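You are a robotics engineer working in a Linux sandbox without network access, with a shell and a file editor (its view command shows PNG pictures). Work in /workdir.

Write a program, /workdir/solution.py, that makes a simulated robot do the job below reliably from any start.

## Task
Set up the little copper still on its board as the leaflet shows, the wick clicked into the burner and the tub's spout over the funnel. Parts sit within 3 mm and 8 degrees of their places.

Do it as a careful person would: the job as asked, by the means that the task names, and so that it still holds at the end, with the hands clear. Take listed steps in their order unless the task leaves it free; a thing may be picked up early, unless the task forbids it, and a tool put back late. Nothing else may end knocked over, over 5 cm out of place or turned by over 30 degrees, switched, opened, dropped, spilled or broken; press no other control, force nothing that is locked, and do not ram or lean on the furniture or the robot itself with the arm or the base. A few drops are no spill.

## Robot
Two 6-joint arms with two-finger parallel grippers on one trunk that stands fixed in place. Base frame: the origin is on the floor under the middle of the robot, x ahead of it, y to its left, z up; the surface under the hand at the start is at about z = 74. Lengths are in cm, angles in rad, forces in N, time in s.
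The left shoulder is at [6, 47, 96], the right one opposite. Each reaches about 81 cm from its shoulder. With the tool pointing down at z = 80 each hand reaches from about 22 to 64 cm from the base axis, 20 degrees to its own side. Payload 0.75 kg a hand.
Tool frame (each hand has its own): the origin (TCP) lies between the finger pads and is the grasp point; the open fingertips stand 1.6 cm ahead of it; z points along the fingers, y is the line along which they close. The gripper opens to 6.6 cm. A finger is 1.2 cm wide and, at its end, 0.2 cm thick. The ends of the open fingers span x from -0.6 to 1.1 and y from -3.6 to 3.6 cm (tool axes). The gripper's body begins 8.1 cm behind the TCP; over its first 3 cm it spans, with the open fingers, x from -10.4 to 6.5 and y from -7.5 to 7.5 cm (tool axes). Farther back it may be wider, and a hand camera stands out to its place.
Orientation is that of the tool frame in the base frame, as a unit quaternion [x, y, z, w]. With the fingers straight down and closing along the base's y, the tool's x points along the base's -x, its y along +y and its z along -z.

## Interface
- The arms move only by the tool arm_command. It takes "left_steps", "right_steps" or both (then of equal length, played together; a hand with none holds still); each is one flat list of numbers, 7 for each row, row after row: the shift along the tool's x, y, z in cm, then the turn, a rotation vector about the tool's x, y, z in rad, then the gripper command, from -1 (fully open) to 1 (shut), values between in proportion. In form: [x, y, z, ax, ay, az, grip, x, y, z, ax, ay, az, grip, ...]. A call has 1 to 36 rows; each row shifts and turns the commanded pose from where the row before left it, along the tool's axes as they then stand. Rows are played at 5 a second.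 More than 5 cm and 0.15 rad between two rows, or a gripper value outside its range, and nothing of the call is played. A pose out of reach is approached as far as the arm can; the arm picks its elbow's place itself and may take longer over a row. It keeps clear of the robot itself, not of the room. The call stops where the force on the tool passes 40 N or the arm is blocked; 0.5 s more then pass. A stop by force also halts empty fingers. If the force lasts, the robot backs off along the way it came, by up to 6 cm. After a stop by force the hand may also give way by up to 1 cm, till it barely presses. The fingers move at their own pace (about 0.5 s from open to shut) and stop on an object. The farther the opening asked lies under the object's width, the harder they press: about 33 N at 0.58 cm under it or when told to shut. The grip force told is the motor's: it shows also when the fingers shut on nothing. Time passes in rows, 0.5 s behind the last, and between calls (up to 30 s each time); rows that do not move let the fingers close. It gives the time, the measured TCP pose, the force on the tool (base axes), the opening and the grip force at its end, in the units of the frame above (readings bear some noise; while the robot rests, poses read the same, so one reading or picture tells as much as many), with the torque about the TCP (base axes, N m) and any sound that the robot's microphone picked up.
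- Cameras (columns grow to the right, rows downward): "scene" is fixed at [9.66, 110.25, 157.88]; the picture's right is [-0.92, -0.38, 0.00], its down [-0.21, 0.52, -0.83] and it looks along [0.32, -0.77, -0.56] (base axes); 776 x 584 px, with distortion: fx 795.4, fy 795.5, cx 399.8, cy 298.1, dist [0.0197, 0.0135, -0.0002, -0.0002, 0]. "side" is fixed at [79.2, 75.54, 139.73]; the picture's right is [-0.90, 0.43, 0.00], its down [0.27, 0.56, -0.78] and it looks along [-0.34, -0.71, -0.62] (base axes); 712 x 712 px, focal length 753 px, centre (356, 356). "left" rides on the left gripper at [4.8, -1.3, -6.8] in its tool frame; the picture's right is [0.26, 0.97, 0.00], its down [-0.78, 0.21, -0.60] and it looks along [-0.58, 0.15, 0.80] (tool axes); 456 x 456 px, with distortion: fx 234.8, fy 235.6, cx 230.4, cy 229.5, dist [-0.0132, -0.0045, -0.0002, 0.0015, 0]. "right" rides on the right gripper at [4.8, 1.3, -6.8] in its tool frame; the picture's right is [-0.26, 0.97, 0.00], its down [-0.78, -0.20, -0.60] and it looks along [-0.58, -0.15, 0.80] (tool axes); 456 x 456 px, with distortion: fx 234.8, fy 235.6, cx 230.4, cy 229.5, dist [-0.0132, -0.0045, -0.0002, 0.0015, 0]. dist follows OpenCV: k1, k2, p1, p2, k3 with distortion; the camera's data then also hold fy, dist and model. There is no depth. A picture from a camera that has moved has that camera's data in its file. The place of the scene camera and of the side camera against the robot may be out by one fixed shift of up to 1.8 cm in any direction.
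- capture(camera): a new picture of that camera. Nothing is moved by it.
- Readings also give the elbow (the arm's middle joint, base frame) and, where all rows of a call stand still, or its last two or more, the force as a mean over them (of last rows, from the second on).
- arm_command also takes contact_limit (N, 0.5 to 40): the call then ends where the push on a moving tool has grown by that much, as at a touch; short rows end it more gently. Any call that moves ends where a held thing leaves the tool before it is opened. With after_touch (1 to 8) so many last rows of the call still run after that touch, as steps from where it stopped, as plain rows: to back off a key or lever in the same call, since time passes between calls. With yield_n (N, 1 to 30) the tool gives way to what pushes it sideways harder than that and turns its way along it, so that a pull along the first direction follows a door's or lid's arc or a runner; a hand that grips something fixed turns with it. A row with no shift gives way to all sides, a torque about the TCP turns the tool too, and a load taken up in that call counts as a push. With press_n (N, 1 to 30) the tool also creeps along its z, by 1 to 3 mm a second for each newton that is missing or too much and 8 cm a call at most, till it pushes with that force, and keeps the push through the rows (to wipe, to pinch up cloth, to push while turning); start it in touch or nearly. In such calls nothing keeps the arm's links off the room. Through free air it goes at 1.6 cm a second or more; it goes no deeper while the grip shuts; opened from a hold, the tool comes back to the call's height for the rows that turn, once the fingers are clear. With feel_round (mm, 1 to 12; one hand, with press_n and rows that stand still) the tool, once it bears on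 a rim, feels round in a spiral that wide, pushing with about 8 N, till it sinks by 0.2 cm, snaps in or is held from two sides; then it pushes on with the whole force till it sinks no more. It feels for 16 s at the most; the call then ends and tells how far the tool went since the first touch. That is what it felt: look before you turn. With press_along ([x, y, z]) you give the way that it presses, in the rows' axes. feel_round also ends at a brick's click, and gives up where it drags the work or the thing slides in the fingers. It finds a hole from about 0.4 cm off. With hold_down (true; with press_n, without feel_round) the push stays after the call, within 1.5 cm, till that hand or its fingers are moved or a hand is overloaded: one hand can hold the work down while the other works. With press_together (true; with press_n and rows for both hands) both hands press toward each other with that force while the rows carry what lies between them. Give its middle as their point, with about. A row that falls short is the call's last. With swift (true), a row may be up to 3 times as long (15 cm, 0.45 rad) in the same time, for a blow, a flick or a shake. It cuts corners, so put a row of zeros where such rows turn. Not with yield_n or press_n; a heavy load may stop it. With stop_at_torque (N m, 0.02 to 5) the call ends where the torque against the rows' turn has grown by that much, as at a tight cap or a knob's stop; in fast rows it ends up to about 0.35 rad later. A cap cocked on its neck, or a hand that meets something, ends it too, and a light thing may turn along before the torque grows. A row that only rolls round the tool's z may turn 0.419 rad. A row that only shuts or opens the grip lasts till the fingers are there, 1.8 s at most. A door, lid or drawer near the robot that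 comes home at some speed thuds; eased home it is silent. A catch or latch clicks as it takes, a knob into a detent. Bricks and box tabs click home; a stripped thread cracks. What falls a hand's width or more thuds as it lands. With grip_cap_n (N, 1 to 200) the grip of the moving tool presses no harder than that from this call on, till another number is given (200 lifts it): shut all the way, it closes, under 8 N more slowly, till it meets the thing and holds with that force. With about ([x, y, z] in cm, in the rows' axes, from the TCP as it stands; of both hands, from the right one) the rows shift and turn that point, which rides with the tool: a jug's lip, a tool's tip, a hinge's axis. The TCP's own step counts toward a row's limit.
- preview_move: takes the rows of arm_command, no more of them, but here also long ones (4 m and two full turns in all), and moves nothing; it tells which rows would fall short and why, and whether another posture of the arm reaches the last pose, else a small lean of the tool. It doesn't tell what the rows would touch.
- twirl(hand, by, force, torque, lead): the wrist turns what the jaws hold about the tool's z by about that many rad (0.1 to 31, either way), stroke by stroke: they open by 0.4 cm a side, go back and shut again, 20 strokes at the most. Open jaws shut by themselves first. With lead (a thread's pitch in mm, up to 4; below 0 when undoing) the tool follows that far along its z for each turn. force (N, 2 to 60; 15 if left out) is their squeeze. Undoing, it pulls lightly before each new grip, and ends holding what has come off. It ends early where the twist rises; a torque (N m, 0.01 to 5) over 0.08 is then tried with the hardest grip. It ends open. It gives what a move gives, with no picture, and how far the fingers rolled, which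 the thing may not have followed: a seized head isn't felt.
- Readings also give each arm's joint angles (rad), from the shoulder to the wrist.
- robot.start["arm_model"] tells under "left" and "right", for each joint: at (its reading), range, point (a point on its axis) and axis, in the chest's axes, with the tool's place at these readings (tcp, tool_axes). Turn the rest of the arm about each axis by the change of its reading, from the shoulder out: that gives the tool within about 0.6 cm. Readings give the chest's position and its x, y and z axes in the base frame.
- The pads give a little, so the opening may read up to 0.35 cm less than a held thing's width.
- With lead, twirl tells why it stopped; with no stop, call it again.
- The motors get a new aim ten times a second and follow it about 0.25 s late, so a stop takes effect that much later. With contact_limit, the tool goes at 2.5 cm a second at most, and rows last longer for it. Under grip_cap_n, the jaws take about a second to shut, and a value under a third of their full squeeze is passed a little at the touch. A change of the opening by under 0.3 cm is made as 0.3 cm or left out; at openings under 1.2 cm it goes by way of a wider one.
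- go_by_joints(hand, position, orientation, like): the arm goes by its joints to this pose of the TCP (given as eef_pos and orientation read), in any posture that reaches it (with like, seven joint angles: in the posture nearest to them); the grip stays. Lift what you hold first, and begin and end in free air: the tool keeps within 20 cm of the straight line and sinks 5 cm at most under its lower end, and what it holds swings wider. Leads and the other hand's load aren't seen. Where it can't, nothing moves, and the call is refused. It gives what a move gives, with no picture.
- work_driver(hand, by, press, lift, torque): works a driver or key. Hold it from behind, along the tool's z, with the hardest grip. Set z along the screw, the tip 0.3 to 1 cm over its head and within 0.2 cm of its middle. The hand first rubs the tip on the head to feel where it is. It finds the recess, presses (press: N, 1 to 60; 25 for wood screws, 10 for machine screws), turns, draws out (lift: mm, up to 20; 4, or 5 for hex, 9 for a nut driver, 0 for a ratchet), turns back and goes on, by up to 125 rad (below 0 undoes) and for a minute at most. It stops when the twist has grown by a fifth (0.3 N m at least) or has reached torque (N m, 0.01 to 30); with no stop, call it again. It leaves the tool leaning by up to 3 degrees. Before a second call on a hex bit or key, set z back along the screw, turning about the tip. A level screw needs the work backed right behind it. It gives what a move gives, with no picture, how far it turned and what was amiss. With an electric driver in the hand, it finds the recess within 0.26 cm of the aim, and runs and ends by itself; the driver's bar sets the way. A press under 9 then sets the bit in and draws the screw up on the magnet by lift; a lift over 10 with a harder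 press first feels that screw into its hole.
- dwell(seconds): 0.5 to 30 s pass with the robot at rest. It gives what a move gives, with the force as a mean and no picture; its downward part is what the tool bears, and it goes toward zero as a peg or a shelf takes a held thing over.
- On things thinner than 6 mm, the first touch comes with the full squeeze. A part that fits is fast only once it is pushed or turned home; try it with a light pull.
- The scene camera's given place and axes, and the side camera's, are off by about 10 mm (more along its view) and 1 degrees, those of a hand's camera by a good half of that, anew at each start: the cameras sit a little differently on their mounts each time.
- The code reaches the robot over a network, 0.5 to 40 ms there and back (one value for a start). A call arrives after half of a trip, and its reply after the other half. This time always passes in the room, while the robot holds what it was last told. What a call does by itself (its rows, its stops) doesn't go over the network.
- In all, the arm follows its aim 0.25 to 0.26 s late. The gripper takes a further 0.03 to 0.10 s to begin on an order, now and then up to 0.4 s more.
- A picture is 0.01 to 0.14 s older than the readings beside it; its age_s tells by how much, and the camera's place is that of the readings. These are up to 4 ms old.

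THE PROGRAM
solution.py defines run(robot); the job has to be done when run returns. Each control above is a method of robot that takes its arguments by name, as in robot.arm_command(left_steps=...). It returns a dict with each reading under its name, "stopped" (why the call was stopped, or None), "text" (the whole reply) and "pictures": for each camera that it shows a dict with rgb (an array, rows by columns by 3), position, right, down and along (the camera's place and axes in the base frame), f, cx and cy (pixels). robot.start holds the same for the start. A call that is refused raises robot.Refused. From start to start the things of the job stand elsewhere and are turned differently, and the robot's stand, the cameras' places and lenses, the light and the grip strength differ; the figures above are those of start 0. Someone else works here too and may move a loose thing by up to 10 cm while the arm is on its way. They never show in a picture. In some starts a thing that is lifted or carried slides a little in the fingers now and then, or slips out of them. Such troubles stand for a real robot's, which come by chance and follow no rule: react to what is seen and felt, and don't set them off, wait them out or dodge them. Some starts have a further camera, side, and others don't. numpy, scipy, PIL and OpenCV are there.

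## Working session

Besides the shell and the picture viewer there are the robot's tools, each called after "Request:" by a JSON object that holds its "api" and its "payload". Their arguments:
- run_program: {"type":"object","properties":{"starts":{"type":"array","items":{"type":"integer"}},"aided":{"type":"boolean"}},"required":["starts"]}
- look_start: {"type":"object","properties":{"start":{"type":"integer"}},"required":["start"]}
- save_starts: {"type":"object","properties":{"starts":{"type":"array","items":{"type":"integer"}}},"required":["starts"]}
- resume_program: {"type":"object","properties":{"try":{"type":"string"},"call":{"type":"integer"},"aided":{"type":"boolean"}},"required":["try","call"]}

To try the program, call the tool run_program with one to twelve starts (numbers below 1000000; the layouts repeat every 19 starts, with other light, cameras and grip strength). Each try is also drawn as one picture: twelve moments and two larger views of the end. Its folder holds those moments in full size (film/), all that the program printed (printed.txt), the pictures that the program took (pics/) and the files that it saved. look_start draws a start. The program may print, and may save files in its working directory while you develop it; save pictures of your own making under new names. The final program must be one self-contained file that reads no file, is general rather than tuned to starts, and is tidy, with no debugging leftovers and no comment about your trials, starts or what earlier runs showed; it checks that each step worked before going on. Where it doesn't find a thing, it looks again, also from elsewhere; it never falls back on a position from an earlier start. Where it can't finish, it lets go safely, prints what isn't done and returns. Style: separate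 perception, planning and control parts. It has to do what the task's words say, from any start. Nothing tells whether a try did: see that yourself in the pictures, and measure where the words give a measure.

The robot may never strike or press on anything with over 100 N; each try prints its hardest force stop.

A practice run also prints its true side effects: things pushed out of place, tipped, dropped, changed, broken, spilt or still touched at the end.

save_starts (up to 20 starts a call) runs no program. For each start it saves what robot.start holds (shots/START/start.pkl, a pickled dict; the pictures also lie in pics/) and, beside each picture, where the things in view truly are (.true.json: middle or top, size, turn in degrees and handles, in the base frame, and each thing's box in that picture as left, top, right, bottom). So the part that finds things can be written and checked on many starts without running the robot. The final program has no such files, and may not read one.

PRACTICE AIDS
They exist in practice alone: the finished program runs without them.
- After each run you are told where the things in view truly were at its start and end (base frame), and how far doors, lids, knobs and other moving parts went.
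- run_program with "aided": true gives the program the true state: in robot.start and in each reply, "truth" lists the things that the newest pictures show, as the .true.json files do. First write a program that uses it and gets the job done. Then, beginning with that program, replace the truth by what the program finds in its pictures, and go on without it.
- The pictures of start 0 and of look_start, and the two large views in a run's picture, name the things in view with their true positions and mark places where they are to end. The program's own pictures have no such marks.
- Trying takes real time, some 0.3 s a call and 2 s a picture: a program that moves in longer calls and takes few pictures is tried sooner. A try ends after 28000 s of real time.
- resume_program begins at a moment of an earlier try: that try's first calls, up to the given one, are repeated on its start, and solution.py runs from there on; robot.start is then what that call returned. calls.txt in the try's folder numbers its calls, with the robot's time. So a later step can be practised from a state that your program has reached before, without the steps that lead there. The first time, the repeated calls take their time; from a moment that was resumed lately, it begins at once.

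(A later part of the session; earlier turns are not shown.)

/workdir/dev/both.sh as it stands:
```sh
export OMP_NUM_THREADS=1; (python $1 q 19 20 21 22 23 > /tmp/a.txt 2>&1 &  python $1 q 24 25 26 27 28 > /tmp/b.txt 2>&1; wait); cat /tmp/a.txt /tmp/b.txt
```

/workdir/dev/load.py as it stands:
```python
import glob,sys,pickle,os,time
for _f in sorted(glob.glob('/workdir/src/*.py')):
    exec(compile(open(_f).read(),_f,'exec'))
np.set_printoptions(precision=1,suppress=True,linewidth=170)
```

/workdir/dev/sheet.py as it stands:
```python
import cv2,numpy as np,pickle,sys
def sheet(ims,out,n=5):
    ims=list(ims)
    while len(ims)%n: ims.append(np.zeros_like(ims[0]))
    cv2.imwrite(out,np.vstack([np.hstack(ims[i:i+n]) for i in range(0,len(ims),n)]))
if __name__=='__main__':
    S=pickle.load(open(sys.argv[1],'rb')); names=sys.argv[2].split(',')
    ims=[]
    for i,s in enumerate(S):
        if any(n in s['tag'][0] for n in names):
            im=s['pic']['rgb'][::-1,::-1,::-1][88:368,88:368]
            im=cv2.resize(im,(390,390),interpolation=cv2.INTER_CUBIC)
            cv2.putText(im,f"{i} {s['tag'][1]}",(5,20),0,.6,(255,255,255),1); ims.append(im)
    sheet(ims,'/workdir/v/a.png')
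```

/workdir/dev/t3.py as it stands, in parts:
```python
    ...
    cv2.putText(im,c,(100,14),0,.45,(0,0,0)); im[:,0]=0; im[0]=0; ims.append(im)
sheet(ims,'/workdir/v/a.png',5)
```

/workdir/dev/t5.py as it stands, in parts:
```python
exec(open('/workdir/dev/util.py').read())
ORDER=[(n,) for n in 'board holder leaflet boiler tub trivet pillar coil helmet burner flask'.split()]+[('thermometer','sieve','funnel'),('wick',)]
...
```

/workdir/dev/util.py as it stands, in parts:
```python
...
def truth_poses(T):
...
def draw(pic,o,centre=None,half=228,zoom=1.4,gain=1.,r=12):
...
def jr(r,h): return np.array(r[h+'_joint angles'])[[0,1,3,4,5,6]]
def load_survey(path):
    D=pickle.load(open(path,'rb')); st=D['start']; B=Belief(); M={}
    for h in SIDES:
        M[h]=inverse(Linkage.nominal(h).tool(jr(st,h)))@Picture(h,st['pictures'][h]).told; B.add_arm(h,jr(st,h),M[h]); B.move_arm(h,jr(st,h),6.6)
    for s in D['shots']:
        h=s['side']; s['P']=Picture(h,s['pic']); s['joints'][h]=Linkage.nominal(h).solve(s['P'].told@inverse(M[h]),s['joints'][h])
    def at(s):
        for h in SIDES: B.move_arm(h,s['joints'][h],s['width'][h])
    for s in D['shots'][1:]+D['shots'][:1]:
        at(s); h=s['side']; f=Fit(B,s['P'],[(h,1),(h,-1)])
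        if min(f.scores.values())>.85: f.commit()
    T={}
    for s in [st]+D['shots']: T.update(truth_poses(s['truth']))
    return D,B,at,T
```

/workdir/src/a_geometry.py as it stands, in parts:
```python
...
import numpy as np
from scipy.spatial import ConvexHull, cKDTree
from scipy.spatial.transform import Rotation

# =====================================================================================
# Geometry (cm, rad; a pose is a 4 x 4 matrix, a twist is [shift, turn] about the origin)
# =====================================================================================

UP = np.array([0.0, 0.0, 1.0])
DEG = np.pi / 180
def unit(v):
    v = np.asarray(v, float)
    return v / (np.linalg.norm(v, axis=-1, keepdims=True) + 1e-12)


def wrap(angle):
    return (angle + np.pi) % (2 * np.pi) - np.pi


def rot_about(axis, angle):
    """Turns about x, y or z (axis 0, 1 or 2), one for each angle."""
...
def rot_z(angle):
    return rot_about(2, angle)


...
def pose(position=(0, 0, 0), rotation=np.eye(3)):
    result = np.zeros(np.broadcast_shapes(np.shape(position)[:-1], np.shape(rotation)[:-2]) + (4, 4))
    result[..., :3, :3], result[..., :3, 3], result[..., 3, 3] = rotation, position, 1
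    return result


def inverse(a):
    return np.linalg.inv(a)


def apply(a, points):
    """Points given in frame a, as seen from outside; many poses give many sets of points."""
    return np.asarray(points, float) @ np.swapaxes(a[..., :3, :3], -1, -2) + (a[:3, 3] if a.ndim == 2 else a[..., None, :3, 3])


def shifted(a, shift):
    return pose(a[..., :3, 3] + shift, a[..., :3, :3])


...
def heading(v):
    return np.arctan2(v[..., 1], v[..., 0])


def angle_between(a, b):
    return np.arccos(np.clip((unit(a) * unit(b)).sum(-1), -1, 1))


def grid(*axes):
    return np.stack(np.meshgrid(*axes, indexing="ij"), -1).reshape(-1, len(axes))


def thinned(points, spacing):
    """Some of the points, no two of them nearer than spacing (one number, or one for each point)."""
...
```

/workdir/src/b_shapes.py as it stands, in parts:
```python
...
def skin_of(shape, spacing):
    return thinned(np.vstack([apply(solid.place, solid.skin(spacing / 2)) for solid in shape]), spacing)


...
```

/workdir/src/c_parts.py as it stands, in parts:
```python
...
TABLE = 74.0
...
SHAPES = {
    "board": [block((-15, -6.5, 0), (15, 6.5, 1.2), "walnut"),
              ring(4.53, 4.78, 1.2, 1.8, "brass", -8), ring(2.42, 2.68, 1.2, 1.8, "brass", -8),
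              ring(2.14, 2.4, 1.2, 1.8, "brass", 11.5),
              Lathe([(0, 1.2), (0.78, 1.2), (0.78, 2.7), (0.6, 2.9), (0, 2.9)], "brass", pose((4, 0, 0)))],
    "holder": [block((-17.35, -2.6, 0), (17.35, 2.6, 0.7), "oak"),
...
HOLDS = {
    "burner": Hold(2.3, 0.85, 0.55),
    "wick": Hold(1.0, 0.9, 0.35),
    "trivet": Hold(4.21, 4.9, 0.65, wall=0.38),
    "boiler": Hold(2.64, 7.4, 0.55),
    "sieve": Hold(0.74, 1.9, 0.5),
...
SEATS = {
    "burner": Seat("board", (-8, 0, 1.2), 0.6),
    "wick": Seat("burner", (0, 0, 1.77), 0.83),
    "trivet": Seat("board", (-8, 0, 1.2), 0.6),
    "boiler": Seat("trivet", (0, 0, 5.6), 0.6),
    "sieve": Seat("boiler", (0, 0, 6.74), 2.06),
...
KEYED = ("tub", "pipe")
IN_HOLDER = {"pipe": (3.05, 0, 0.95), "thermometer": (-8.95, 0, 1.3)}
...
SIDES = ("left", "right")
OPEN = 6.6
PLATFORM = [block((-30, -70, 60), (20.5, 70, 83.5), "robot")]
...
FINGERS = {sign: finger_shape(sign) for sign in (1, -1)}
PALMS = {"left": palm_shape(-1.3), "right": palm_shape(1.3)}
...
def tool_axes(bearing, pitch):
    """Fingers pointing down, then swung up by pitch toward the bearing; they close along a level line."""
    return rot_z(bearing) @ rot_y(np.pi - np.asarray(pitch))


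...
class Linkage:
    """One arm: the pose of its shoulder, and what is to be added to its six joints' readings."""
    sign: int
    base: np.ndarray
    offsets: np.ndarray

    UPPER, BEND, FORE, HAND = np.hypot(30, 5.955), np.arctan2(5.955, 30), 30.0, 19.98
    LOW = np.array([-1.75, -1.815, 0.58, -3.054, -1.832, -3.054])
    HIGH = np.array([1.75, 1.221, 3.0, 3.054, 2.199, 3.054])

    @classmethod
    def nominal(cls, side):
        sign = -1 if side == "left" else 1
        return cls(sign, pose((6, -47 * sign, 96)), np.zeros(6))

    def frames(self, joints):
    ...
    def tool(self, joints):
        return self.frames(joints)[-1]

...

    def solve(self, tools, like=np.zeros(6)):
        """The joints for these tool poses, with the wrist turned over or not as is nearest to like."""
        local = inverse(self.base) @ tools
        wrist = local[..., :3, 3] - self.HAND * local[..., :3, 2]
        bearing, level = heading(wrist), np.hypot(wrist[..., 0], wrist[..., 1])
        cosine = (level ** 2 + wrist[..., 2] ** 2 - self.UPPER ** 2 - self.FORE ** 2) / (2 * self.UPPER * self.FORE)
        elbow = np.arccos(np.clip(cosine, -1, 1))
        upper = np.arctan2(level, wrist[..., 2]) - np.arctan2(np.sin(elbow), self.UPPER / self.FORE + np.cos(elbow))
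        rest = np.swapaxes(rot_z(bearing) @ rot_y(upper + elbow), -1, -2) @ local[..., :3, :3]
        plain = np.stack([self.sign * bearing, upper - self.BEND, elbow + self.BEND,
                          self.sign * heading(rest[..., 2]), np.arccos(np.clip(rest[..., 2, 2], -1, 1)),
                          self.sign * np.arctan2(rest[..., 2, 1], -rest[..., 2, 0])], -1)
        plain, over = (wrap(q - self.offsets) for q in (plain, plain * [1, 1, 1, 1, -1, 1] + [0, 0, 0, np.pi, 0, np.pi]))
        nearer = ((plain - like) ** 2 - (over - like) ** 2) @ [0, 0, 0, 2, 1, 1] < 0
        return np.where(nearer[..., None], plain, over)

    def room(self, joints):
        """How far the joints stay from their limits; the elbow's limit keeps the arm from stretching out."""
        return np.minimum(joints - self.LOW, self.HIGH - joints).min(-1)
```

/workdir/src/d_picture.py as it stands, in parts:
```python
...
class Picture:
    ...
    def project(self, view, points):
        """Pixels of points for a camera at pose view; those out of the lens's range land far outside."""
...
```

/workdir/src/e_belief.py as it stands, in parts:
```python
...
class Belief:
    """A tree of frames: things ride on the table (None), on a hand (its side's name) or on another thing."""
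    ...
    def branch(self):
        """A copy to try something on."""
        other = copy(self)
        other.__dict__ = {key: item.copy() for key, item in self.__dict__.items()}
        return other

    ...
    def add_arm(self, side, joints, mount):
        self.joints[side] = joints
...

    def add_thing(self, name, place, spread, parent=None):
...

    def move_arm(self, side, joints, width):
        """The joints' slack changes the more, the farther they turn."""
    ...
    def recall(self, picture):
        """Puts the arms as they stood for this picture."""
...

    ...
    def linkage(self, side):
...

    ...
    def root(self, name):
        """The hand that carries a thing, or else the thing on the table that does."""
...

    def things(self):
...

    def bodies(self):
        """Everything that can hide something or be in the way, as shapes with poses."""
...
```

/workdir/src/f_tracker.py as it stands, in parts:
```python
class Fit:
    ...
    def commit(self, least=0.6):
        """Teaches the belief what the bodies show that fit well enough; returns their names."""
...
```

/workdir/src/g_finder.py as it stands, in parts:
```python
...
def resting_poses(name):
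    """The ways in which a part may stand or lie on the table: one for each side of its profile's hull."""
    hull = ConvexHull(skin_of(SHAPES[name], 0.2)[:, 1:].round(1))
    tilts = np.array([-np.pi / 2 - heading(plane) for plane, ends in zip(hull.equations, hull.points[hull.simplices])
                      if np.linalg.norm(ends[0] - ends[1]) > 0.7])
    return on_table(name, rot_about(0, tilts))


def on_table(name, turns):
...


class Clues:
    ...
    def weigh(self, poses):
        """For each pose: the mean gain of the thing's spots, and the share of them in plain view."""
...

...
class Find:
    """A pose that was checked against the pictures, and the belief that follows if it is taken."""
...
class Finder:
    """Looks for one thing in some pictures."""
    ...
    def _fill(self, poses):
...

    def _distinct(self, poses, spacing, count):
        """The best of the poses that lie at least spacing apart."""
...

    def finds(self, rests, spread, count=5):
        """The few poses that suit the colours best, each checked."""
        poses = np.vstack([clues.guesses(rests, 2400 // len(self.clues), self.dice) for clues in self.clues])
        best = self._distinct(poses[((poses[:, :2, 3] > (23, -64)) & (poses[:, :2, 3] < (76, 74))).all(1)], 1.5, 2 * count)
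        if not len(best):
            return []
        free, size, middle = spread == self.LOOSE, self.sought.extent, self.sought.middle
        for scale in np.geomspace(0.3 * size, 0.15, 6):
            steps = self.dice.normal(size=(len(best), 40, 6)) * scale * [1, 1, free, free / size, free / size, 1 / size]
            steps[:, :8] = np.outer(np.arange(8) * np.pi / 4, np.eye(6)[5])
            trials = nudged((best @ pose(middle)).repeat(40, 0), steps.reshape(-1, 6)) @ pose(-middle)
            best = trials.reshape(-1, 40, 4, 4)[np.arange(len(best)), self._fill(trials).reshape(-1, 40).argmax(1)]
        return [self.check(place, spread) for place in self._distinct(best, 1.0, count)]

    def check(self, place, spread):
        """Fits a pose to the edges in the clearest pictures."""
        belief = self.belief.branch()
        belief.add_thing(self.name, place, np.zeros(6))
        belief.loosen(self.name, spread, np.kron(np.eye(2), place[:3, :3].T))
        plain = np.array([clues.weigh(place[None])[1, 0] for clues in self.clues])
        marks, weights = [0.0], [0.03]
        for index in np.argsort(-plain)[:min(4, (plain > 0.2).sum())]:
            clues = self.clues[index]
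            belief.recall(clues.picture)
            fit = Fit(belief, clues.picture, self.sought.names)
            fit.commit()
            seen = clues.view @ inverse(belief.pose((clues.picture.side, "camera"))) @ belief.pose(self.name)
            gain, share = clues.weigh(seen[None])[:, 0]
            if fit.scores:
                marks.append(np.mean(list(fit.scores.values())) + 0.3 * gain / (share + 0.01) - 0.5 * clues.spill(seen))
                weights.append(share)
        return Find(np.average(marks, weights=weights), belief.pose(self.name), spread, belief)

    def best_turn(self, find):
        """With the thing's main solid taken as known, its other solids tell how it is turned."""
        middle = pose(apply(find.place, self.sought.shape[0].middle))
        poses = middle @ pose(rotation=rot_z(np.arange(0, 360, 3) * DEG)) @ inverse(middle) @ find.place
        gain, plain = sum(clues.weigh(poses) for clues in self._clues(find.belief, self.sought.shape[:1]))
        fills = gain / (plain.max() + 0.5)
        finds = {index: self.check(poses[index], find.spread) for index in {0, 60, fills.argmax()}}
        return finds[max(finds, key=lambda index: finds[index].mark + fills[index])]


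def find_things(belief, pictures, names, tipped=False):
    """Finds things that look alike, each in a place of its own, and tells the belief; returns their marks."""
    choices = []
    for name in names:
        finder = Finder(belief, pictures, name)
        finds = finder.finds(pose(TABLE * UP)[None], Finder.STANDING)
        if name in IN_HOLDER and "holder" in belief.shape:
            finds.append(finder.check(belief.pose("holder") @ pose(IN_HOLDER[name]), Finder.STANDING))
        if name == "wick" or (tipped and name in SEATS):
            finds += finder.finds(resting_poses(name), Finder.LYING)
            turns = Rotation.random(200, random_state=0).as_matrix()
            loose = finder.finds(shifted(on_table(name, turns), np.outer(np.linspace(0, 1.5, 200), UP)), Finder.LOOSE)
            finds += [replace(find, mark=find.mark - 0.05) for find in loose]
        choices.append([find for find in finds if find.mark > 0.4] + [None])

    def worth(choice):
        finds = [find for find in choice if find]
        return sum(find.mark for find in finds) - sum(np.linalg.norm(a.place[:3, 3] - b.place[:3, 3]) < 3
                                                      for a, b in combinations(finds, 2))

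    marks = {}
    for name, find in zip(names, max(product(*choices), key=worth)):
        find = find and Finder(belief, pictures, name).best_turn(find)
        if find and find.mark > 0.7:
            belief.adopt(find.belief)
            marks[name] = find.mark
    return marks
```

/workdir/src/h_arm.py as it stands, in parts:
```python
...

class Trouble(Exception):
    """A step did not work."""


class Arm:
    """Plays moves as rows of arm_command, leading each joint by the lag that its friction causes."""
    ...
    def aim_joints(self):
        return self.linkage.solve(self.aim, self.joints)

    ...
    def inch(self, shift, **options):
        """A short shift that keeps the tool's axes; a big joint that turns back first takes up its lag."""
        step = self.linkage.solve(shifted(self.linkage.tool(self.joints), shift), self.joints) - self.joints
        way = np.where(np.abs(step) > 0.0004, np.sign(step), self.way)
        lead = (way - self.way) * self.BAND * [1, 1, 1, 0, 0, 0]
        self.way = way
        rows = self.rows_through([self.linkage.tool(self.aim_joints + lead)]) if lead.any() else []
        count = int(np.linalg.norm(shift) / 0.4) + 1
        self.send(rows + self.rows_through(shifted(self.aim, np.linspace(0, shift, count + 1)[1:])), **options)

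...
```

```bash
cd /workdir; cat >> dev/util.py <<'E'
def prep(k):
    D,B,at,T=load_survey(f'/workdir/runs/016_start{k}/survey.pkl'); pics=[]
    for s in D['shots']: s['P'].arms={h:(s['joints'][h],s['width'][h]) for h in SIDES}; pics.append(s['P'])
    return B,pics,T
E
cat > dev/t6.py <<'E'
exec(open('/workdir/dev/util.py').read())
ims=[]
for k in (19,21,23,25,27,28):
    B,pics,T=prep(k)
    for n,p in T.items():
        if n!='wick': B.add_thing(n,p,(.04,.04,.01,.002,.002,.005))
    for p in pics: B.recall(p); Fit(B,p,[n for n in T if n not in('wick','leaflet')]).commit()
    F=Finder(B,pics,'wick'); f=F.check(T['wick'],F.LYING); print(k,'true',round(f.mark,2),round(F._fill(T['wick'][None])[0],2),end=' | ')
    for R,S in ((pose(TABLE*UP)[None],F.STANDING),(resting_poses('wick'),F.LYING)):
        print([(int(100*g.mark),int(np.linalg.norm(g.place[:3,3]-T['wick'][:3,3])),int(angle_between(g.place[:3,2],T['wick'][:3,2])/DEG)) for g in F.finds(R,S)],end=' ')
    print()
    pl=[c.weigh(f.place[None])[1,0] for c in F.clues]
    for i in np.argsort(pl)[::-1][:3]:
        p=pics[i]; b=f.belief.branch(); b.recall(p); ft=Fit(b,p,['wick']); px=p.project(ft.view,apply(f.place,[0,0,1.3]))
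        im=draw(p,ft.outline,centre=px,half=18,zoom=210.1/36,r=20); cv2.putText(im,'%d %.2f %.2f'%(k,pl[i],ft.scores.get('wick',0)),(3,15),0,.5,(255,255,255)); ims.append(im)
sheet(ims,'/workdir/v/a.png',6)
E
python dev/t6.py
```

```text
19 true 0.92 0.23 | [(0, 43, 90), (68, 37, 90), (63, 37, 90), (56, 57, 89), (81, 1, 89)] [(36, 42, 152), (71, 37, 11), (70, 37, 88), (58, 37, 95), (56, 58, 30)] 
21 true 0.88 0.24 | [(30, 11, 89), (35, 12, 89), (68, 1, 90), (64, 36, 90), (21, 16, 89)] [(37, 11, 120), (0, 12, 70), (30, 13, 129), (54, 36, 72), (31, 14, 133)] 
23 true 0.87 0.16 | [(42, 54, 89), (78, 2, 90), (65, 56, 89), (47, 59, 89), (16, 57, 90)] [(59, 56, 97), (79, 2, 90), (36, 58, 78), (0, 45, 93), (49, 58, 96)] 
25 true 0.88 0.22 | [(64, 35, 89), (70, 1, 90), (61, 42, 89), (61, 29, 89), (68, 29, 89)] [(61, 36, 60), (71, 1, 134), (55, 30, 25), (63, 42, 116), (66, 30, 78)] 
27 true 0.89 0.19 | [(42, 43, 59), (27, 45, 60), (46, 41, 60), (65, 37, 60), (51, 43, 59)] [(46, 44, 147), (67, 37, 95), (47, 43, 60), (78, 1, 60), (0, 50, 57)] 
28 true 0.82 0.22 | [(25, 43, 90), (20, 44, 90), (58, 55, 89), (78, 1, 89), (57, 55, 90)] [(27, 44, 103), (11, 45, 98), (31, 58, 47), (81, 1, 89), (80, 38, 51)] 
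```

View /workdir/v/a.png

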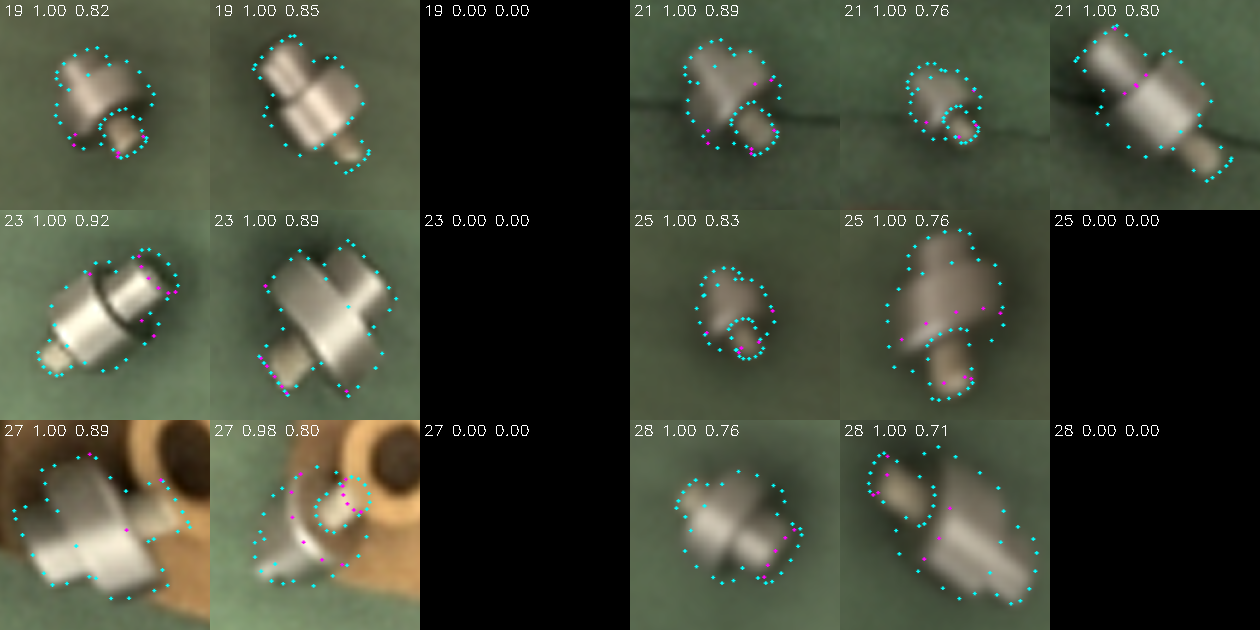

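```bash
cd /workdir; python - <<'E'
s=open('/workdir/src/g_finder.py').read()
s=s.replace('''    tilts = np.array([-np.pi / 2 - heading(plane) for plane, ends in zip(hull.equations, hull.points[hull.simplices])
                      if np.linalg.norm(ends[0] - ends[1]) > 0.7])
    return on_table(name, rot_about(0, tilts))
''','''    long = np.linalg.norm(np.diff(hull.points[hull.simplices], axis=1), axis=-1)[:, 0] > 0.7
    tilts = wrap(-np.pi / 2 - heading(hull.equations[long]))
    return on_table(name, rot_about(0, thinned((tilts if name in KEYED else np.abs(tilts))[:, None], 0.2)[:, 0]))
''')
s=s.replace('''        best = self._distinct(poses[((poses[:, :2, 3] > (23, -64)) & (poses[:, :2, 3] < (76, 74))).all(1)], 1.5, 2 * count)
''','''        possible = ((poses[:, :2, 3] > (23, -64)) & (poses[:, :2, 3] < (76, 74))).all(1)
        if self.name != "leaflet" and "leaflet" in self.belief.shape:
            across, behind, _ = apply(inverse(self.belief.pose("leaflet")), poses[:, :3, 3]).T
            possible &= (behind < -1.5) | (np.abs(across) > 26)
        best = self._distinct(poses[possible], 1.5, 2 * count)
''')
s=s.replace('''    def best_turn(''','''    def attitudes(self, find):
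        """Checks every way of lying at the place of a find, on the table or on something low."""
        rests = resting_poses(self.name)
        poses = [pose(rotation=rot_z(turn)) @ rest for rest in rests
                 for turn in np.arange(0, 6.2, 0.63 if abs(rest[2, 2]) < 0.98 else 7)]
        shifts = apply(find.place, self.sought.middle) - apply(np.array(poses), self.sought.middle[None])[:, 0]
        finds = [self.check(shifted(place, shift * (1, 1, 0)), self.LYING) for place, shift in zip(poses, shifts)]
        finds += [self.check(shifted(place, shift), self.LOOSE) for place, shift in zip(poses, shifts) if shift[2] > 0.4]
        best = max(finds, key=lambda other: other.mark)
        return [best, self.check(best.place, self.LOOSE)]

    def best_turn(''')
a=s.index('            finds += finder.finds(resting');b=s.index('        choices.append')
s=s[:a]+'''            turns = Rotation.random(200, random_state=0).as_matrix()
            finds += finder.finds(resting_poses(name), Finder.LYING, 3)
            finds += finder.finds(shifted(on_table(name, turns), np.outer(np.linspace(0, 1.5, 200), UP)), Finder.LOOSE, 3)
            if finds:
                finds += finder.attitudes(max(finds, key=lambda find: find.mark))
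'''+s[b:]
s=s.replace('''        return Find(np.average(marks, weights=weights), belief''','''        return Find(np.average(marks, weights=weights) - 0.03 * (spread == self.LOOSE), belief''')
open('/workdir/src/g_finder.py','w').write(s)
E
bash dev/both.sh dev/t5.py
```

```text
[(90, 1.0), (63, 0.4), (0, 0.0), (131, 1.9)]
19  boa 103 hol 111 lea 93 boi 111 tub 106 tri 90 pil 113 coi 110 hel 106 bur 105 fla 106 the 106 sie 109 fun 112 wic 89 29
20 wick     err [-0.3 -0.1 -0. ] 41 62
20  boa 105 hol 110 lea 101 boi 104 tub 107 tri 92 pil 106 coi 111 hel 106 bur 101 fla 110 the 94 sie 109 fun 112 wic 85 28
21 wick     err [0.5 0.  0.1] 9 81
21  boa 105 hol 108 lea 99 boi 108 tub 105 tri 92 pil 106 coi 108 hel 107 bur 104 fla 103 the 106 sie 107 fun 109 wic 88 28
22  boa 110 hol 109 lea 103 boi 106 tub 109 tri 99 pil 103 coi 114 hel 112 bur 94 fla 107 the 93 sie 113 fun 113 wic 102 29
23 leaflet  err [ 1.2 -0.6 -0. ] 0 0
23  boa 106 hol 108 lea 95 boi 114 tub 105 tri 103 pil 109 coi 105 hel 113 bur 108 fla 105 the 96 sie 111 fun 112 wic 88 27
24 wick     err [-0.1  0.3 -0.1] 20 70
24  boa 103 hol 109 lea 99 boi 99 tub 109 tri 96 pil 114 coi 113 hel 112 bur 100 fla 111 the 105 sie 111 fun 112 wic 89 28
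25 thermometer err [-12.9 -48.2  -0. ] 133 0
25 funnel   err [14.3 47.8 -0. ] -46 0
25 wick     err [-16.9 -76.7   1.7] 53 49
25  boa 109 hol 108 lea 91 boi 104 tub 105 tri 87 pil 105 coi 106 hel 110 bur 104 fla 109 the 111 sie 111 fun 92 wic 77 25
26 wick     err [ 0.1  0.1 -0.1] 48 137
26  boa 107 hol 110 lea 101 boi 104 tub 102 tri 95 pil 110 coi 110 hel 112 bur 103 fla 107 the 91 sie 106 fun 112 wic 92 29
27  boa 110 hol 112 lea 95 boi 106 tub 109 tri 98 pil 111 coi 110 hel 110 bur 95 fla 113 the 107 sie 107 fun 114 wic 95 28
28 wick     err [-0.1  0.4  0.2] 86 4
28  boa 109 hol 106 lea 98 boi 104 tub 108 tri 93 pil 108 coi 104 hel 110 bur 94 fla 106 the 109 sie 106 fun 113 wic 85 28
```

```bash
cd /workdir; python - <<'E'
s=open('/workdir/src/g_finder.py').read()
a=s.index('def find_things');b=s.index('    def worth(choice)')
s=s[:a]+'''def find_things(belief, pictures, names, tipped=False):
    """Finds things that look alike, each in a place of its own, and tells the belief; returns their marks."""
    finders = [Finder(belief, pictures, name) for name in names]
    choices = [finder.all_finds(tipped) for finder in finders]
    spots = [[pose((*find.place[:2, 3], TABLE)) for find in finds if find.mark > 0.85] for finds in choices]
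    for index, (finder, finds) in enumerate(zip(finders, choices)):
        finds += [finder.check(spot, Finder.STANDING) for spot in sum(spots[:index] + spots[index + 1:], [])]
        choices[index] = sorted([find for find in finds if find.mark > 0.4], key=lambda find: -find.mark)[:12] + [None]

'''+s[b:]
s=s.replace('''    def best_turn(''','''    def all_finds(self, tipped):
        finds = self.finds(pose(TABLE * UP)[None], self.STANDING)
        if self.name in IN_HOLDER and "holder" in self.belief.shape:
            finds.append(self.check(self.belief.pose("holder") @ pose(IN_HOLDER[self.name]), self.STANDING))
        if self.name == "wick" or (tipped and self.name in SEATS):
            anyhow = on_table(self.name, Rotation.random(200, random_state=0).as_matrix())
            finds += self.finds(resting_poses(self.name), self.LYING, 3)
            finds += self.finds(shifted(anyhow, np.outer(np.linspace(0, 1.5, 200), UP)), self.LOOSE, 3)
            if finds:
                finds += self.attitudes(max(finds, key=lambda find: find.mark))
        return finds

    def best_turn(''')
open('/workdir/src/g_finder.py','w').write(s)
s=open('/workdir/src/c_parts.py').read()
a=s.index('    def solve(');b=s.index('        local = inverse(self.base) @ tools')
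s=s[:a]+'''    def solve(self, tools):
        """The joints for these tool poses; the wrist always bends the same way."""
'''+s[b:]
a=s.index('        plain = np.stack(');b=s.index('    def room(')
s=s[:a]+'''        joints = np.stack([self.sign * bearing, upper - self.BEND, elbow + self.BEND,
                           self.sign * heading(rest[..., 2]), np.arccos(np.clip(rest[..., 2, 2], -1, 1)),
                           self.sign * np.arctan2(rest[..., 2, 1], -rest[..., 2, 0])], -1)
        return wrap(joints - self.offsets)

'''+s[b:]
s=s.replace("LOW = np.array([-1.75, -1.815, 0.58, -3.054, -1.832, -3.054])","LOW = np.array([-1.75, -1.815, 0.55, -3.054, 0.25, -3.054])")
s=s.replace("the elbow's limit keeps the arm from stretching out.","elbow and wrist are also kept from stretching out.")
open('/workdir/src/c_parts.py','w').write(s)
s=open('/workdir/src/h_arm.py').read()
s=s.replace("solve(self.aim, self.joints)","solve(self.aim)").replace("shift), self.joints) - self.joints","shift)) - self.joints")
s=s.replace('''class Trouble(Exception):
    """A step did not work."""


''','')
open('/workdir/src/j_arm.py','w').write(s)
s=open('/workdir/src/a_geometry.py').read()
s=s.replace('''from scipy.spatial import''','''from scipy.sparse.csgraph import dijkstra
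from scipy.spatial import''')
s=s.replace('''from scipy.spatial.transform import Rotation
''','''from scipy.spatial.transform import Rotation


class Trouble(Exception):
    """A step did not work."""

''')
open('/workdir/src/a_geometry.py','w').write(s)
E
rm src/h_arm.py; sed -i "s/solve(s\['P'\].told@inverse(M\[h\]),s\['joints'\]\[h\])/solve(s['P'].told@inverse(M[h]))/" dev/util.py
cat > src/h_space.py <<'E'

# =====================================================================================
# Planning: free space and routes through it
# =====================================================================================

CRUISE = TABLE + 10.5


def other_side(side):
    return SIDES[side == "left"]


@cache
def hand_points(side):
    """Points on a shut hand, which finger each moves with, and the room it needs: more, the farther from the tips."""
    found = []
    for sign, shape in [(0, PALMS[side]), *FINGERS.items()]:
        points = skin_of(shape, 0.3)
        points = points[np.argsort(-points[:, 2], kind="stable")]
        points = thinned(points, np.clip(0.3 + 0.17 * (1.6 - points[:, 2]), 0.3, 1.9))
        found.append(np.c_[points, np.full(len(points), sign), np.clip(0.11 * (1.6 - points[:, 2]), 0.1, 1.4)])
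    table = np.vstack(found)
    return table[:, :3], table[:, 3], table[:, 4]


@cache
def part_points(name):
    return skin_of(SHAPES[name], 0.9)


class Space:
    """The room around one arm. The other arm is left out, unless its joints are listed in others."""

    ARM_MARGIN = 2.5

    def __init__(self, belief, side, others=(), skip=()):
        self.side, self.linkage = side, belief.linkage(side)
        self.load = [apply(belief.value[name], part_points(name)) for name in belief.things() if belief.parent[name] == side]
        self.obstacles = [(PLATFORM, pose(), 1.0)]
        self.obstacles += [(SHAPES[name], belief.pose(name), 1.5 * (name == "leaflet")) for name in belief.things()
                           if belief.root(name) not in SIDES and name not in skip]
        other = other_side(side)
        for joints in others:
            moved = belief.branch()
            moved.joints[other] = joints
            self.obstacles += [(*body, self.ARM_MARGIN) for name, body in moved.bodies().items()
                               if name[0] == other or moved.root(name) == other]

    def points(self, joints, opening, loaded):
        """For each row of joints: points on the arm, and the room that each needs."""
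        hand, signs, pads = hand_points(self.side)
        hand = np.vstack([hand + np.outer(signs, (0, opening / 2, 0))] + (self.load if loaded else []))
        frames = self.linkage.frames(joints)
        limb = np.outer(np.arange(0, 31, 3.0), UP)
        points = np.concatenate([apply(frames[5], hand), apply(frames[2], limb)], axis=1)
        return points, np.r_[pads, np.full(len(hand) - len(pads), 0.3), np.full(len(limb), 5.0)]

    def lowest(self, joints, opening, loaded=True):
        return self.points(joints, opening, loaded)[0][..., 2].min(1)

    def clearance(self, joints, opening, loaded=True, floor=TABLE):
        """For each row of joints: the room to spare, up to 2 cm."""
        points, pads = self.points(joints, opening, loaded)
        flat, pads = points.reshape(-1, 3), np.tile(pads, len(points))
        spare = np.minimum(flat[:, 2] - np.maximum(TABLE + pads, floor), 2.0)
        squares = (flat ** 2).sum(1)
        for shape, place, margin in self.obstacles:
            middles = np.array([apply(place @ solid.place, solid.middle) for solid in shape])
            centre = middles[0]
            reach = (np.linalg.norm(middles - centre, axis=1) + [solid.reach for solid in shape]).max()
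            close = np.flatnonzero(squares - 2 * flat @ centre + centre @ centre < (reach + margin + pads + 2) ** 2)
            for solid, middle in zip(shape, middles):
                near = close[np.linalg.norm(flat[close] - middle, axis=1) < solid.reach + margin + pads[close] + spare[close]]
                if len(near):
                    distance = solid.distance(apply(inverse(place @ solid.place), flat[near]))
                    spare[near] = np.minimum(spare[near], distance - pads[near] - margin)
        return spare.reshape(len(points), -1).min(1)

    def route(self, start, goal, opening):
        """Waypoints from start to goal that keep above the loose things, and wide of the rest."""
        ends = np.array([start, goal])
        end_points = self.linkage.tool(ends)[:, :3, 3]
        end_spare = np.minimum(self.clearance(ends, opening, floor=CRUISE - 2), 1.5) - 0.2

        def spare(joints):
            away = np.linalg.norm(self.linkage.tool(joints)[:, None, :3, 3] - end_points, axis=-1)
            wanted = np.minimum((end_spare + 0.2 * away).min(1), 1.5)
            return self.clearance(joints, opening, floor=CRUISE - 2) - wanted

        @cache
        def passable(a, b):
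            return spare(np.linspace(nodes[a], nodes[b], int(effort(nodes[a], nodes[b]) / 0.035) + 3)).min() > 0

        nodes = ends
        if passable(0, 1):
            return [goal]
        nodes = np.r_[ends, self._stations(start, goal, spare)]
        lengths = effort(nodes[:, None], nodes) + 0.25
        for _ in range(250):
            before = dijkstra(lengths, indices=0, return_predecessors=True)[1]
            if before[1] < 0:
                break
            chain = [1]
            while chain[0]:
                chain.insert(0, before[chain[0]])
            blocked = next((pair for pair in zip(chain, chain[1:]) if not passable(*pair)), None)
            if blocked is None:
                return list(nodes[chain[1:]])
            lengths[blocked] = np.inf
        raise Trouble(f"no free way for the {self.side} arm")

    def _stations(self, start, goal, spare):
        """Free postures beside the straight way, mostly above it and nearer to the shoulder."""
        dice = np.random.default_rng(0)
        shares = np.clip(dice.uniform(-0.3, 1.3, (400, 1)), 0, 1)
        tools = self.linkage.tool(start + shares * (goal - start))
        inward = unit((self.linkage.base[:3, 3] - tools[:, :3, 3]) * (1, 1, 0))
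        shifts = dice.uniform(0, 1, (400, 1)) * inward + np.outer(dice.uniform(-0.1, 1.2, 400), UP)
        joints = self.linkage.solve(shifted(tools, (shifts + 0.3 * dice.normal(size=(400, 3))) * dice.uniform(3, 22, (400, 1))))
        joints = joints[self.linkage.room(joints) > 0.02][:150]
        return joints[spare(joints) > 0][:36] if len(joints) else joints


def effort(a, b):
    """A distance between postures."""
    return np.linalg.norm((a - b) * (1, 1, 0.8, 0.35, 0.4, 0.25), axis=-1)
E
cat > src/i_plans.py <<'E'

# =====================================================================================
# Planning: how to hold a part, where to set it down on the way, and from where to look
# =====================================================================================

HOVER = 2.5
PITCHES = np.array([0, 10, 20, 28, 36, 44, 52, 60, -15, -30, -45]) * DEG
BEARINGS = np.arange(0, 360, 10) * DEG


def upright(place):
    return place[2, 2] > 0.97


def approach_opening(name):
    hold = HOLDS[name]
    return min(OPEN, hold.width + (1.4 if hold.wall else 2.0))


def release_opening(name):
    return min(OPEN, HOLDS[name].width + 1.2)


def grip_pose(name, pitch, wall, bearing):
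    """The tool's pose in a part's frame; wall tells on which side a part is taken that is held by its wall."""
    hold, axes = HOLDS[name], tool_axes(bearing, pitch)
    height = hold.tip + hold.reach * np.cos(pitch) + 0.5 * np.abs(np.sin(pitch))
    contact = (hold.x, 0, 0) + np.multiply.outer(height, UP) + np.expand_dims(wall * hold.radius, -1) * axes[..., 1]
    return pose(contact - axes @ (0.19, 0, 1.6 - hold.reach), axes)


@dataclass
class Column:
    """A hand's upright way down to a part's pose; rise is how far above that it starts."""
    side: str
    tool: np.ndarray
    rise: float


class Grips:
    """For one pose of a part: what each grip costs, by hand, pitch, wall and bearing."""

    def __init__(self, belief, name, place, depth=0.0):
        self.name, self.place = name, place
        self.walls = (-1, 1) if HOLDS[name].wall else (0,)
        layout = (len(PITCHES), len(self.walls), len(BEARINGS))
        pitch, wall, bearing = grid(PITCHES, self.walls, BEARINGS).T
        tools = place @ grip_pose(name, pitch, wall, bearing)
        lowest = apply(place, part_points(name))[:, 2].min()
        self.rise = max(CRUISE - lowest, depth + HOVER + 1)
        costs, postures = zip(*[self._rate(belief, side, tools, depth) for side in SIDES])
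        awkward = ((pitch - 0.4) / 0.6) ** 2 + 1.5 * (pitch < 0) + 8 * np.abs(tools[:, 2, 1])
        self.tools = tools.reshape(*layout, 4, 4)
        self.costs = (np.array(costs) + awkward).reshape(2, *layout)
        self.joints = np.array(postures).reshape(2, *layout, 6)

    def _rate(self, belief, side, tools, depth):
        belief = belief.branch()
        belief.add_thing(self.name, self.place, np.zeros(6))
        space = Space(belief, side)
        levels = [space.linkage.solve(shifted(tools, height * UP)) for height in (0, self.rise / 2, self.rise)]
        room = np.min([space.linkage.room(joints) for joints in levels], axis=0)
        steady = np.abs(levels[0] - levels[2]).max(1) < 1.3
        spare = np.where((room > 0.03) & steady & (tools[:, 2, 2] < -0.3) & (np.abs(tools[:, 2, 1]) < 0.35), 1.0, -1.0)
        opening = release_opening(self.name) if depth else approach_opening(self.name)
        own = Space(belief, side)
        own.obstacles = [(SHAPES[self.name], self.place, 0.0)]
        for joints, fingers, around in [(levels[0], opening, space), (levels[0], HOLDS[self.name].width + 0.6, own),
                                        (levels[1], opening, space), (levels[2], opening, space)]:
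            free = spare > 0
            if free.any():
                found = around.clearance(joints[free], fingers)
                spare[free] = np.minimum(spare[free], found if around is space else np.where(found > 0, 1, -1))
        twist = 0.15 * (levels[0][:, 3] ** 2 + levels[0][:, 5] ** 2)
        cost = 6 * np.maximum(0.45 - spare, 0) + 12 * np.maximum(0.28 - room, 0) + twist
        return np.where(spare > 0, cost, np.inf), levels[0]


def best_transfer(start, goal):
    """The cheapest grip that suits both poses, as its cost and two columns; a round part may turn on the way."""
    costs = start.costs[..., None] + goal.costs[..., None, :]
    costs = costs + 0.4 * effort(start.joints[..., None, :], goal.joints[..., None, :, :])
    if start.name in KEYED:
        costs = np.where(np.eye(len(BEARINGS), dtype=bool), costs, np.inf)
    side, pitch, wall, first, second = np.unravel_index(costs.argmin(), costs.shape)
    return (costs.min(), Column(SIDES[side], start.tools[pitch, wall, first], start.rise),
            Column(SIDES[side], goal.tools[pitch, wall, second], goal.rise))
E
cat > dev/t7.py <<'E'
exec(open('/workdir/dev/util.py').read())
import json
def world(k):
    st=pickle.load(open(f'/workdir/shots/{k}/start.pkl','rb')); T={}
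    for f in glob.glob(f'/workdir/shots/{k}/**/*.true.json',recursive=True):
        j=json.load(open(f)); T.update(truth_poses(j if isinstance(j,list) else j['things']))
    B=Belief()
    for h in SIDES:
        q=Linkage.nominal(h).solve(pose((30,-38*Linkage.nominal(h).sign,103),tool_axes(0,.1)))
        B.add_arm(h,q,inverse(Linkage.nominal(h).tool(jr(st,h)))@Picture(h,st['pictures'][h]).told); B.move_arm(h,q,6.6)
    for n,p in T.items(): B.add_thing(n,p,np.zeros(6))
    return B,T
if __name__=='__main__':
  for k in map(int,sys.argv[2:]):
    B,T=world(k); t0=time.time(); line=''
    for n,seat in SEATS.items():
        goal=B.pose(seat.base)@pose(seat.offset)
        if n in T:
            a=Grips(B,n,B.pose(n)); b=Grips(B,n,goal,seat.depth); c,c1,c2=best_transfer(a,b)
            line+=' %s %s'%(n[:3],'%s%d:%.1f'%(c1.side[0],round(angle_between(-c2.tool[:3,2],UP)/DEG),c) if np.isfinite(c) else 'XX(%s>%s)'%tuple(''.join(h[0] for h,x in zip(SIDES,g.costs) if np.isfinite(x).any()) for g in (a,b)))
        B.add_thing(n,goal,np.zeros(6))
    print(k,line,round(time.time()-t0),flush=True)
E
cat > dev/all.sh <<'E'
export OMP_NUM_THREADS=1; (python $1 q 0 1 2 3 4 5 6 7 8 9 > /tmp/a.txt 2>&1 &  python $1 q 10 11 12 13 14 15 16 17 18 > /tmp/b.txt 2>&1; wait); cat /tmp/a.txt /tmp/b.txt
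E
bash dev/all.sh dev/t7.py
```

```text
0  bur l10:2.2 wic XX(l>) tri l20:0.5 boi l20:1.7 sie XX(>lr) hel l20:0.8 fla r28:1.3 fun r20:0.6 pil r36:0.9 tub r36:5.1 coi r44:1.7 pip l28:0.4 the l36:1.4 4
1  bur l10:2.2 wic XX(>) tri l10:0.6 boi l20:1.7 sie l20:0.3 hel l20:0.8 fla r20:1.2 fun r10:0.9 pil r20:0.6 tub r20:1.2 coi r28:0.8 pip l28:0.2 the XX(>lr) 3
2  bur l20:1.5 wic XX(l>) tri l10:0.6 boi l20:1.8 sie l20:1.1 hel l10:0.9 fla r20:1.0 fun r10:0.6 pil r28:0.4 tub r28:1.0 coi r36:1.6 pip l20:0.3 the XX(>lr) 3
3  bur l36:3.9 wic XX(>) tri l28:1.3 boi l36:2.7 sie l36:1.8 hel l36:1.6 fla r44:5.1 fun r52:6.3 pil r44:3.9 tub r36:2.8 coi r44:1.5 pip XX(lr>lr) the l36:2.0 3
4  bur l20:2.2 wic XX(>) tri l10:0.7 boi l20:1.8 sie l20:1.3 hel l20:0.7 fla r20:0.7 fun r36:2.2 pil r28:0.6 tub r28:1.9 coi r36:1.6 pip l36:1.4 the l36:1.3 3
5  bur l10:1.9 wic XX(>) tri l10:0.9 boi l20:1.8 sie l20:0.3 hel l20:0.6 fla r20:1.0 fun r10:0.5 pil r20:0.8 tub r20:1.7 coi r36:0.5 pip l28:1.1 the l36:1.4 3
6  bur l36:4.0 wic XX(l>) tri l36:1.9 boi l36:2.6 sie l36:2.0 hel l44:2.0 fla r44:3.7 fun r44:2.8 pil r36:1.6 tub r28:1.5 coi l36:0.6 pip r36:6.4 the l44:2.0 3
7  bur l20:2.4 wic XX(l>) tri l10:0.9 boi l20:1.9 sie l28:0.4 hel l20:0.9 fla r10:0.8 fun r10:0.6 pil r20:0.9 tub r20:0.8 coi r28:1.3 pip l28:2.7 the l36:0.9 3
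8  bur l20:2.9 wic XX(l>) tri l10:0.7 boi l20:1.7 sie l10:1.0 hel l20:0.6 fla r20:0.2 fun r10:0.8 pil r20:0.6 tub r28:0.7 coi r28:0.9 pip l20:0.2 the l20:0.9 4
9  bur l20:2.7 wic XX(l>) tri l20:0.7 boi l20:1.8 sie l20:0.9 hel l20:0.6 fla r10:0.5 fun r10:0.7 pil r28:0.3 tub r20:1.2 coi r20:1.1 pip l36:1.2 the l36:1.4 3
10  bur l10:2.2 wic XX(l>) tri l10:0.6 boi l20:1.7 sie l20:1.2 hel l20:0.6 fla r20:0.9 fun r20:0.1 pil r36:1.7 tub r36:3.1 coi r44:1.8 pip l20:0.3 the l20:0.6 5
11  bur l10:2.1 wic XX(l>) tri l10:0.6 boi l20:1.9 sie l20:0.3 hel XX(>l) fla r28:1.0 fun r20:1.2 pil r44:2.0 tub XX(r>lr) coi l28:0.3 pip l20:0.6 the l20:1.0 3
12  bur l36:3.4 wic XX(>) tri l28:1.5 boi l36:2.9 sie l36:1.2 hel l36:1.0 fla XX(r>l) fun XX(r>l) pil r52:4.8 tub XX(r>lr) coi l44:2.1 pip l36:4.1 the l36:2.1 3
13  bur l20:2.4 wic XX(l>) tri l20:0.5 boi l20:1.7 sie l20:0.2 hel l20:0.6 fla r20:0.7 fun r10:0.7 pil r28:0.5 tub r36:2.5 coi r44:2.2 pip l20:0.6 the l52:6.3 3
14  bur l10:2.2 wic XX(l>) tri l10:0.7 boi l20:1.8 sie l20:1.3 hel l20:0.7 fla r20:0.3 fun r36:2.5 pil r36:1.0 tub r36:1.3 coi r44:2.1 pip l20:0.3 the l20:0.8 4
15  bur l10:2.2 wic XX(l>) tri l10:0.5 boi l20:1.8 sie l10:1.0 hel l20:0.6 fla r28:1.3 fun l36:3.0 pil r44:3.0 tub XX(r>lr) coi r52:3.8 pip l10:0.6 the l20:1.3 3
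16  bur l36:5.1 wic XX(>) tri l36:3.1 boi l44:3.4 sie l44:2.5 hel l52:3.1 fla XX(r>l) fun l52:5.8 pil XX(r>l) tub XX(r>l) coi XX(r>l) pip XX(lr>l) the l52:3.6 2
17  bur l20:2.8 wic XX(>) tri l10:0.7 boi l20:1.7 sie l20:1.3 hel l20:0.8 fla r20:1.0 fun r20:1.3 pil r36:0.6 tub r36:3.5 coi r44:1.9 pip l20:0.3 the l20:0.8 3
18  bur l20:2.6 wic XX(>) tri l10:0.9 boi l20:1.8 sie l10:0.9 hel l20:0.6 fla r28:0.4 fun r28:0.7 pil r44:2.5 tub XX(r>lr) coi r52:3.0 pip l20:0.4 the l20:0.6 3
```

```bash
cd /workdir; cat > dev/t8.py <<'E'
__name__='x'; exec(open('/workdir/dev/t7.py').read())
for k in (3,6,12,16): B,T=world(k); print(k,'board',T['board'][:2,3],int(heading(T['board'][:3,0])/DEG),'pipe',T['pipe'][:2,3],int(heading(T['pipe'][:3,0])/DEG))
for k,n in ((0,'sieve'),(11,'helmet'),(1,'thermometer'),(1,'wick'),(3,'wick'),(4,'wick'),(5,'wick'),(12,'wick'),(16,'wick'),(17,'wick'),(18,'wick')):
    B,T=world(k); P=B.pose(n); print(k,n,P[:3,3],P[:3,2],end=' ')
    pitch,wall,bearing=grid(PITCHES,(0,),BEARINGS).T; tools=P@grip_pose(n,pitch,wall,bearing)
    for h in SIDES:
        S=Space(B,h); q=S.linkage.solve(tools); q2=S.linkage.solve(shifted(tools,10.5*UP)); ok=(np.minimum(S.linkage.room(q),S.linkage.room(q2))>.03)&(tools[:,2,2]<-.3)&(abs(tools[:,2,1])<.35)
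        if ok.any():
            c=S.clearance(q[ok],approach_opening(n)); i=c.argmax(); why=[]
            for ob in S.obstacles:
                S2=Space(B,h); S2.obstacles=[ob]; why.append(S2.clearance(q[ok][i:i+1],approach_opening(n))[0])
            print(h,ok.sum(),'best %.2f'%c[i],'pitch',round(pitch[ok][i]/DEG),(['plat']+B.things())[np.argmin(why)] if np.ptp(why)>0 else 'table',end='; ')
        else: print(h,'no reach',end='; ')
    print(np.isfinite(Grips(B,n,P).costs).sum())
E
python dev/t8.py
```

```text
3 board [46.2  2.2] 87 pipe [30.7  0. ] -87
6 board [45.7  1.4] 98 pipe [30.8 -3.9] -92
12 board [49.3  6.5] 102 pipe [29.9  7.7] -89
16 board [56.6  9.8] 116 pipe [37.8  3.4] -83
0 sieve [66.6 11.  74. ] [0. 0. 1.] left 23 best 0.92 pitch 36 sieve; right no reach; 13
11 helmet [62. 14. 74.] [0. 0. 1.] left 63 best 0.64 pitch 28 helmet; right no reach; 63
1 thermometer [60.7 -0.7 74. ] [0. 0. 1.] left 10 best 0.92 pitch 52 thermometer; right 13 best 0.92 pitch 52 thermometer; 14
1 wick [38.8 33.4 75. ] [ 0.9 -0.4  0. ] left 24 best -1.52 pitch -45 boiler; right no reach; 0
3 wick [64.1  4.2 75. ] [-1. -0.  0.] left 5 best -0.35 pitch -45 table; right no reach; 0
4 wick [31.3 29.5 75. ] [-0.8  0.6  0. ] left 21 best -2.58 pitch -45 plat; right no reach; 0
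5 wick [38.2 -6.9 75. ] [-0.8 -0.6  0. ] left no reach; right 24 best -0.66 pitch -45 pipe; 0
12 wick [26.9  0.1 75. ] [-0.5  0.9  0. ] left 21 best -4.62 pitch 60 plat; right 3 best -6.49 pitch 60 plat; 0
16 wick [67.1 32.2 75. ] [ 0.9 -0.4  0. ] left no reach; right no reach; 0
17 wick [62.9 10.9 75. ] [-0.5 -0.9  0. ] left no reach; right no reach; 0
18 wick [32.6 44.2 75. ] [-1.  -0.2  0. ] left 20 best -3.19 pitch -45 plat; right no reach; 0
```

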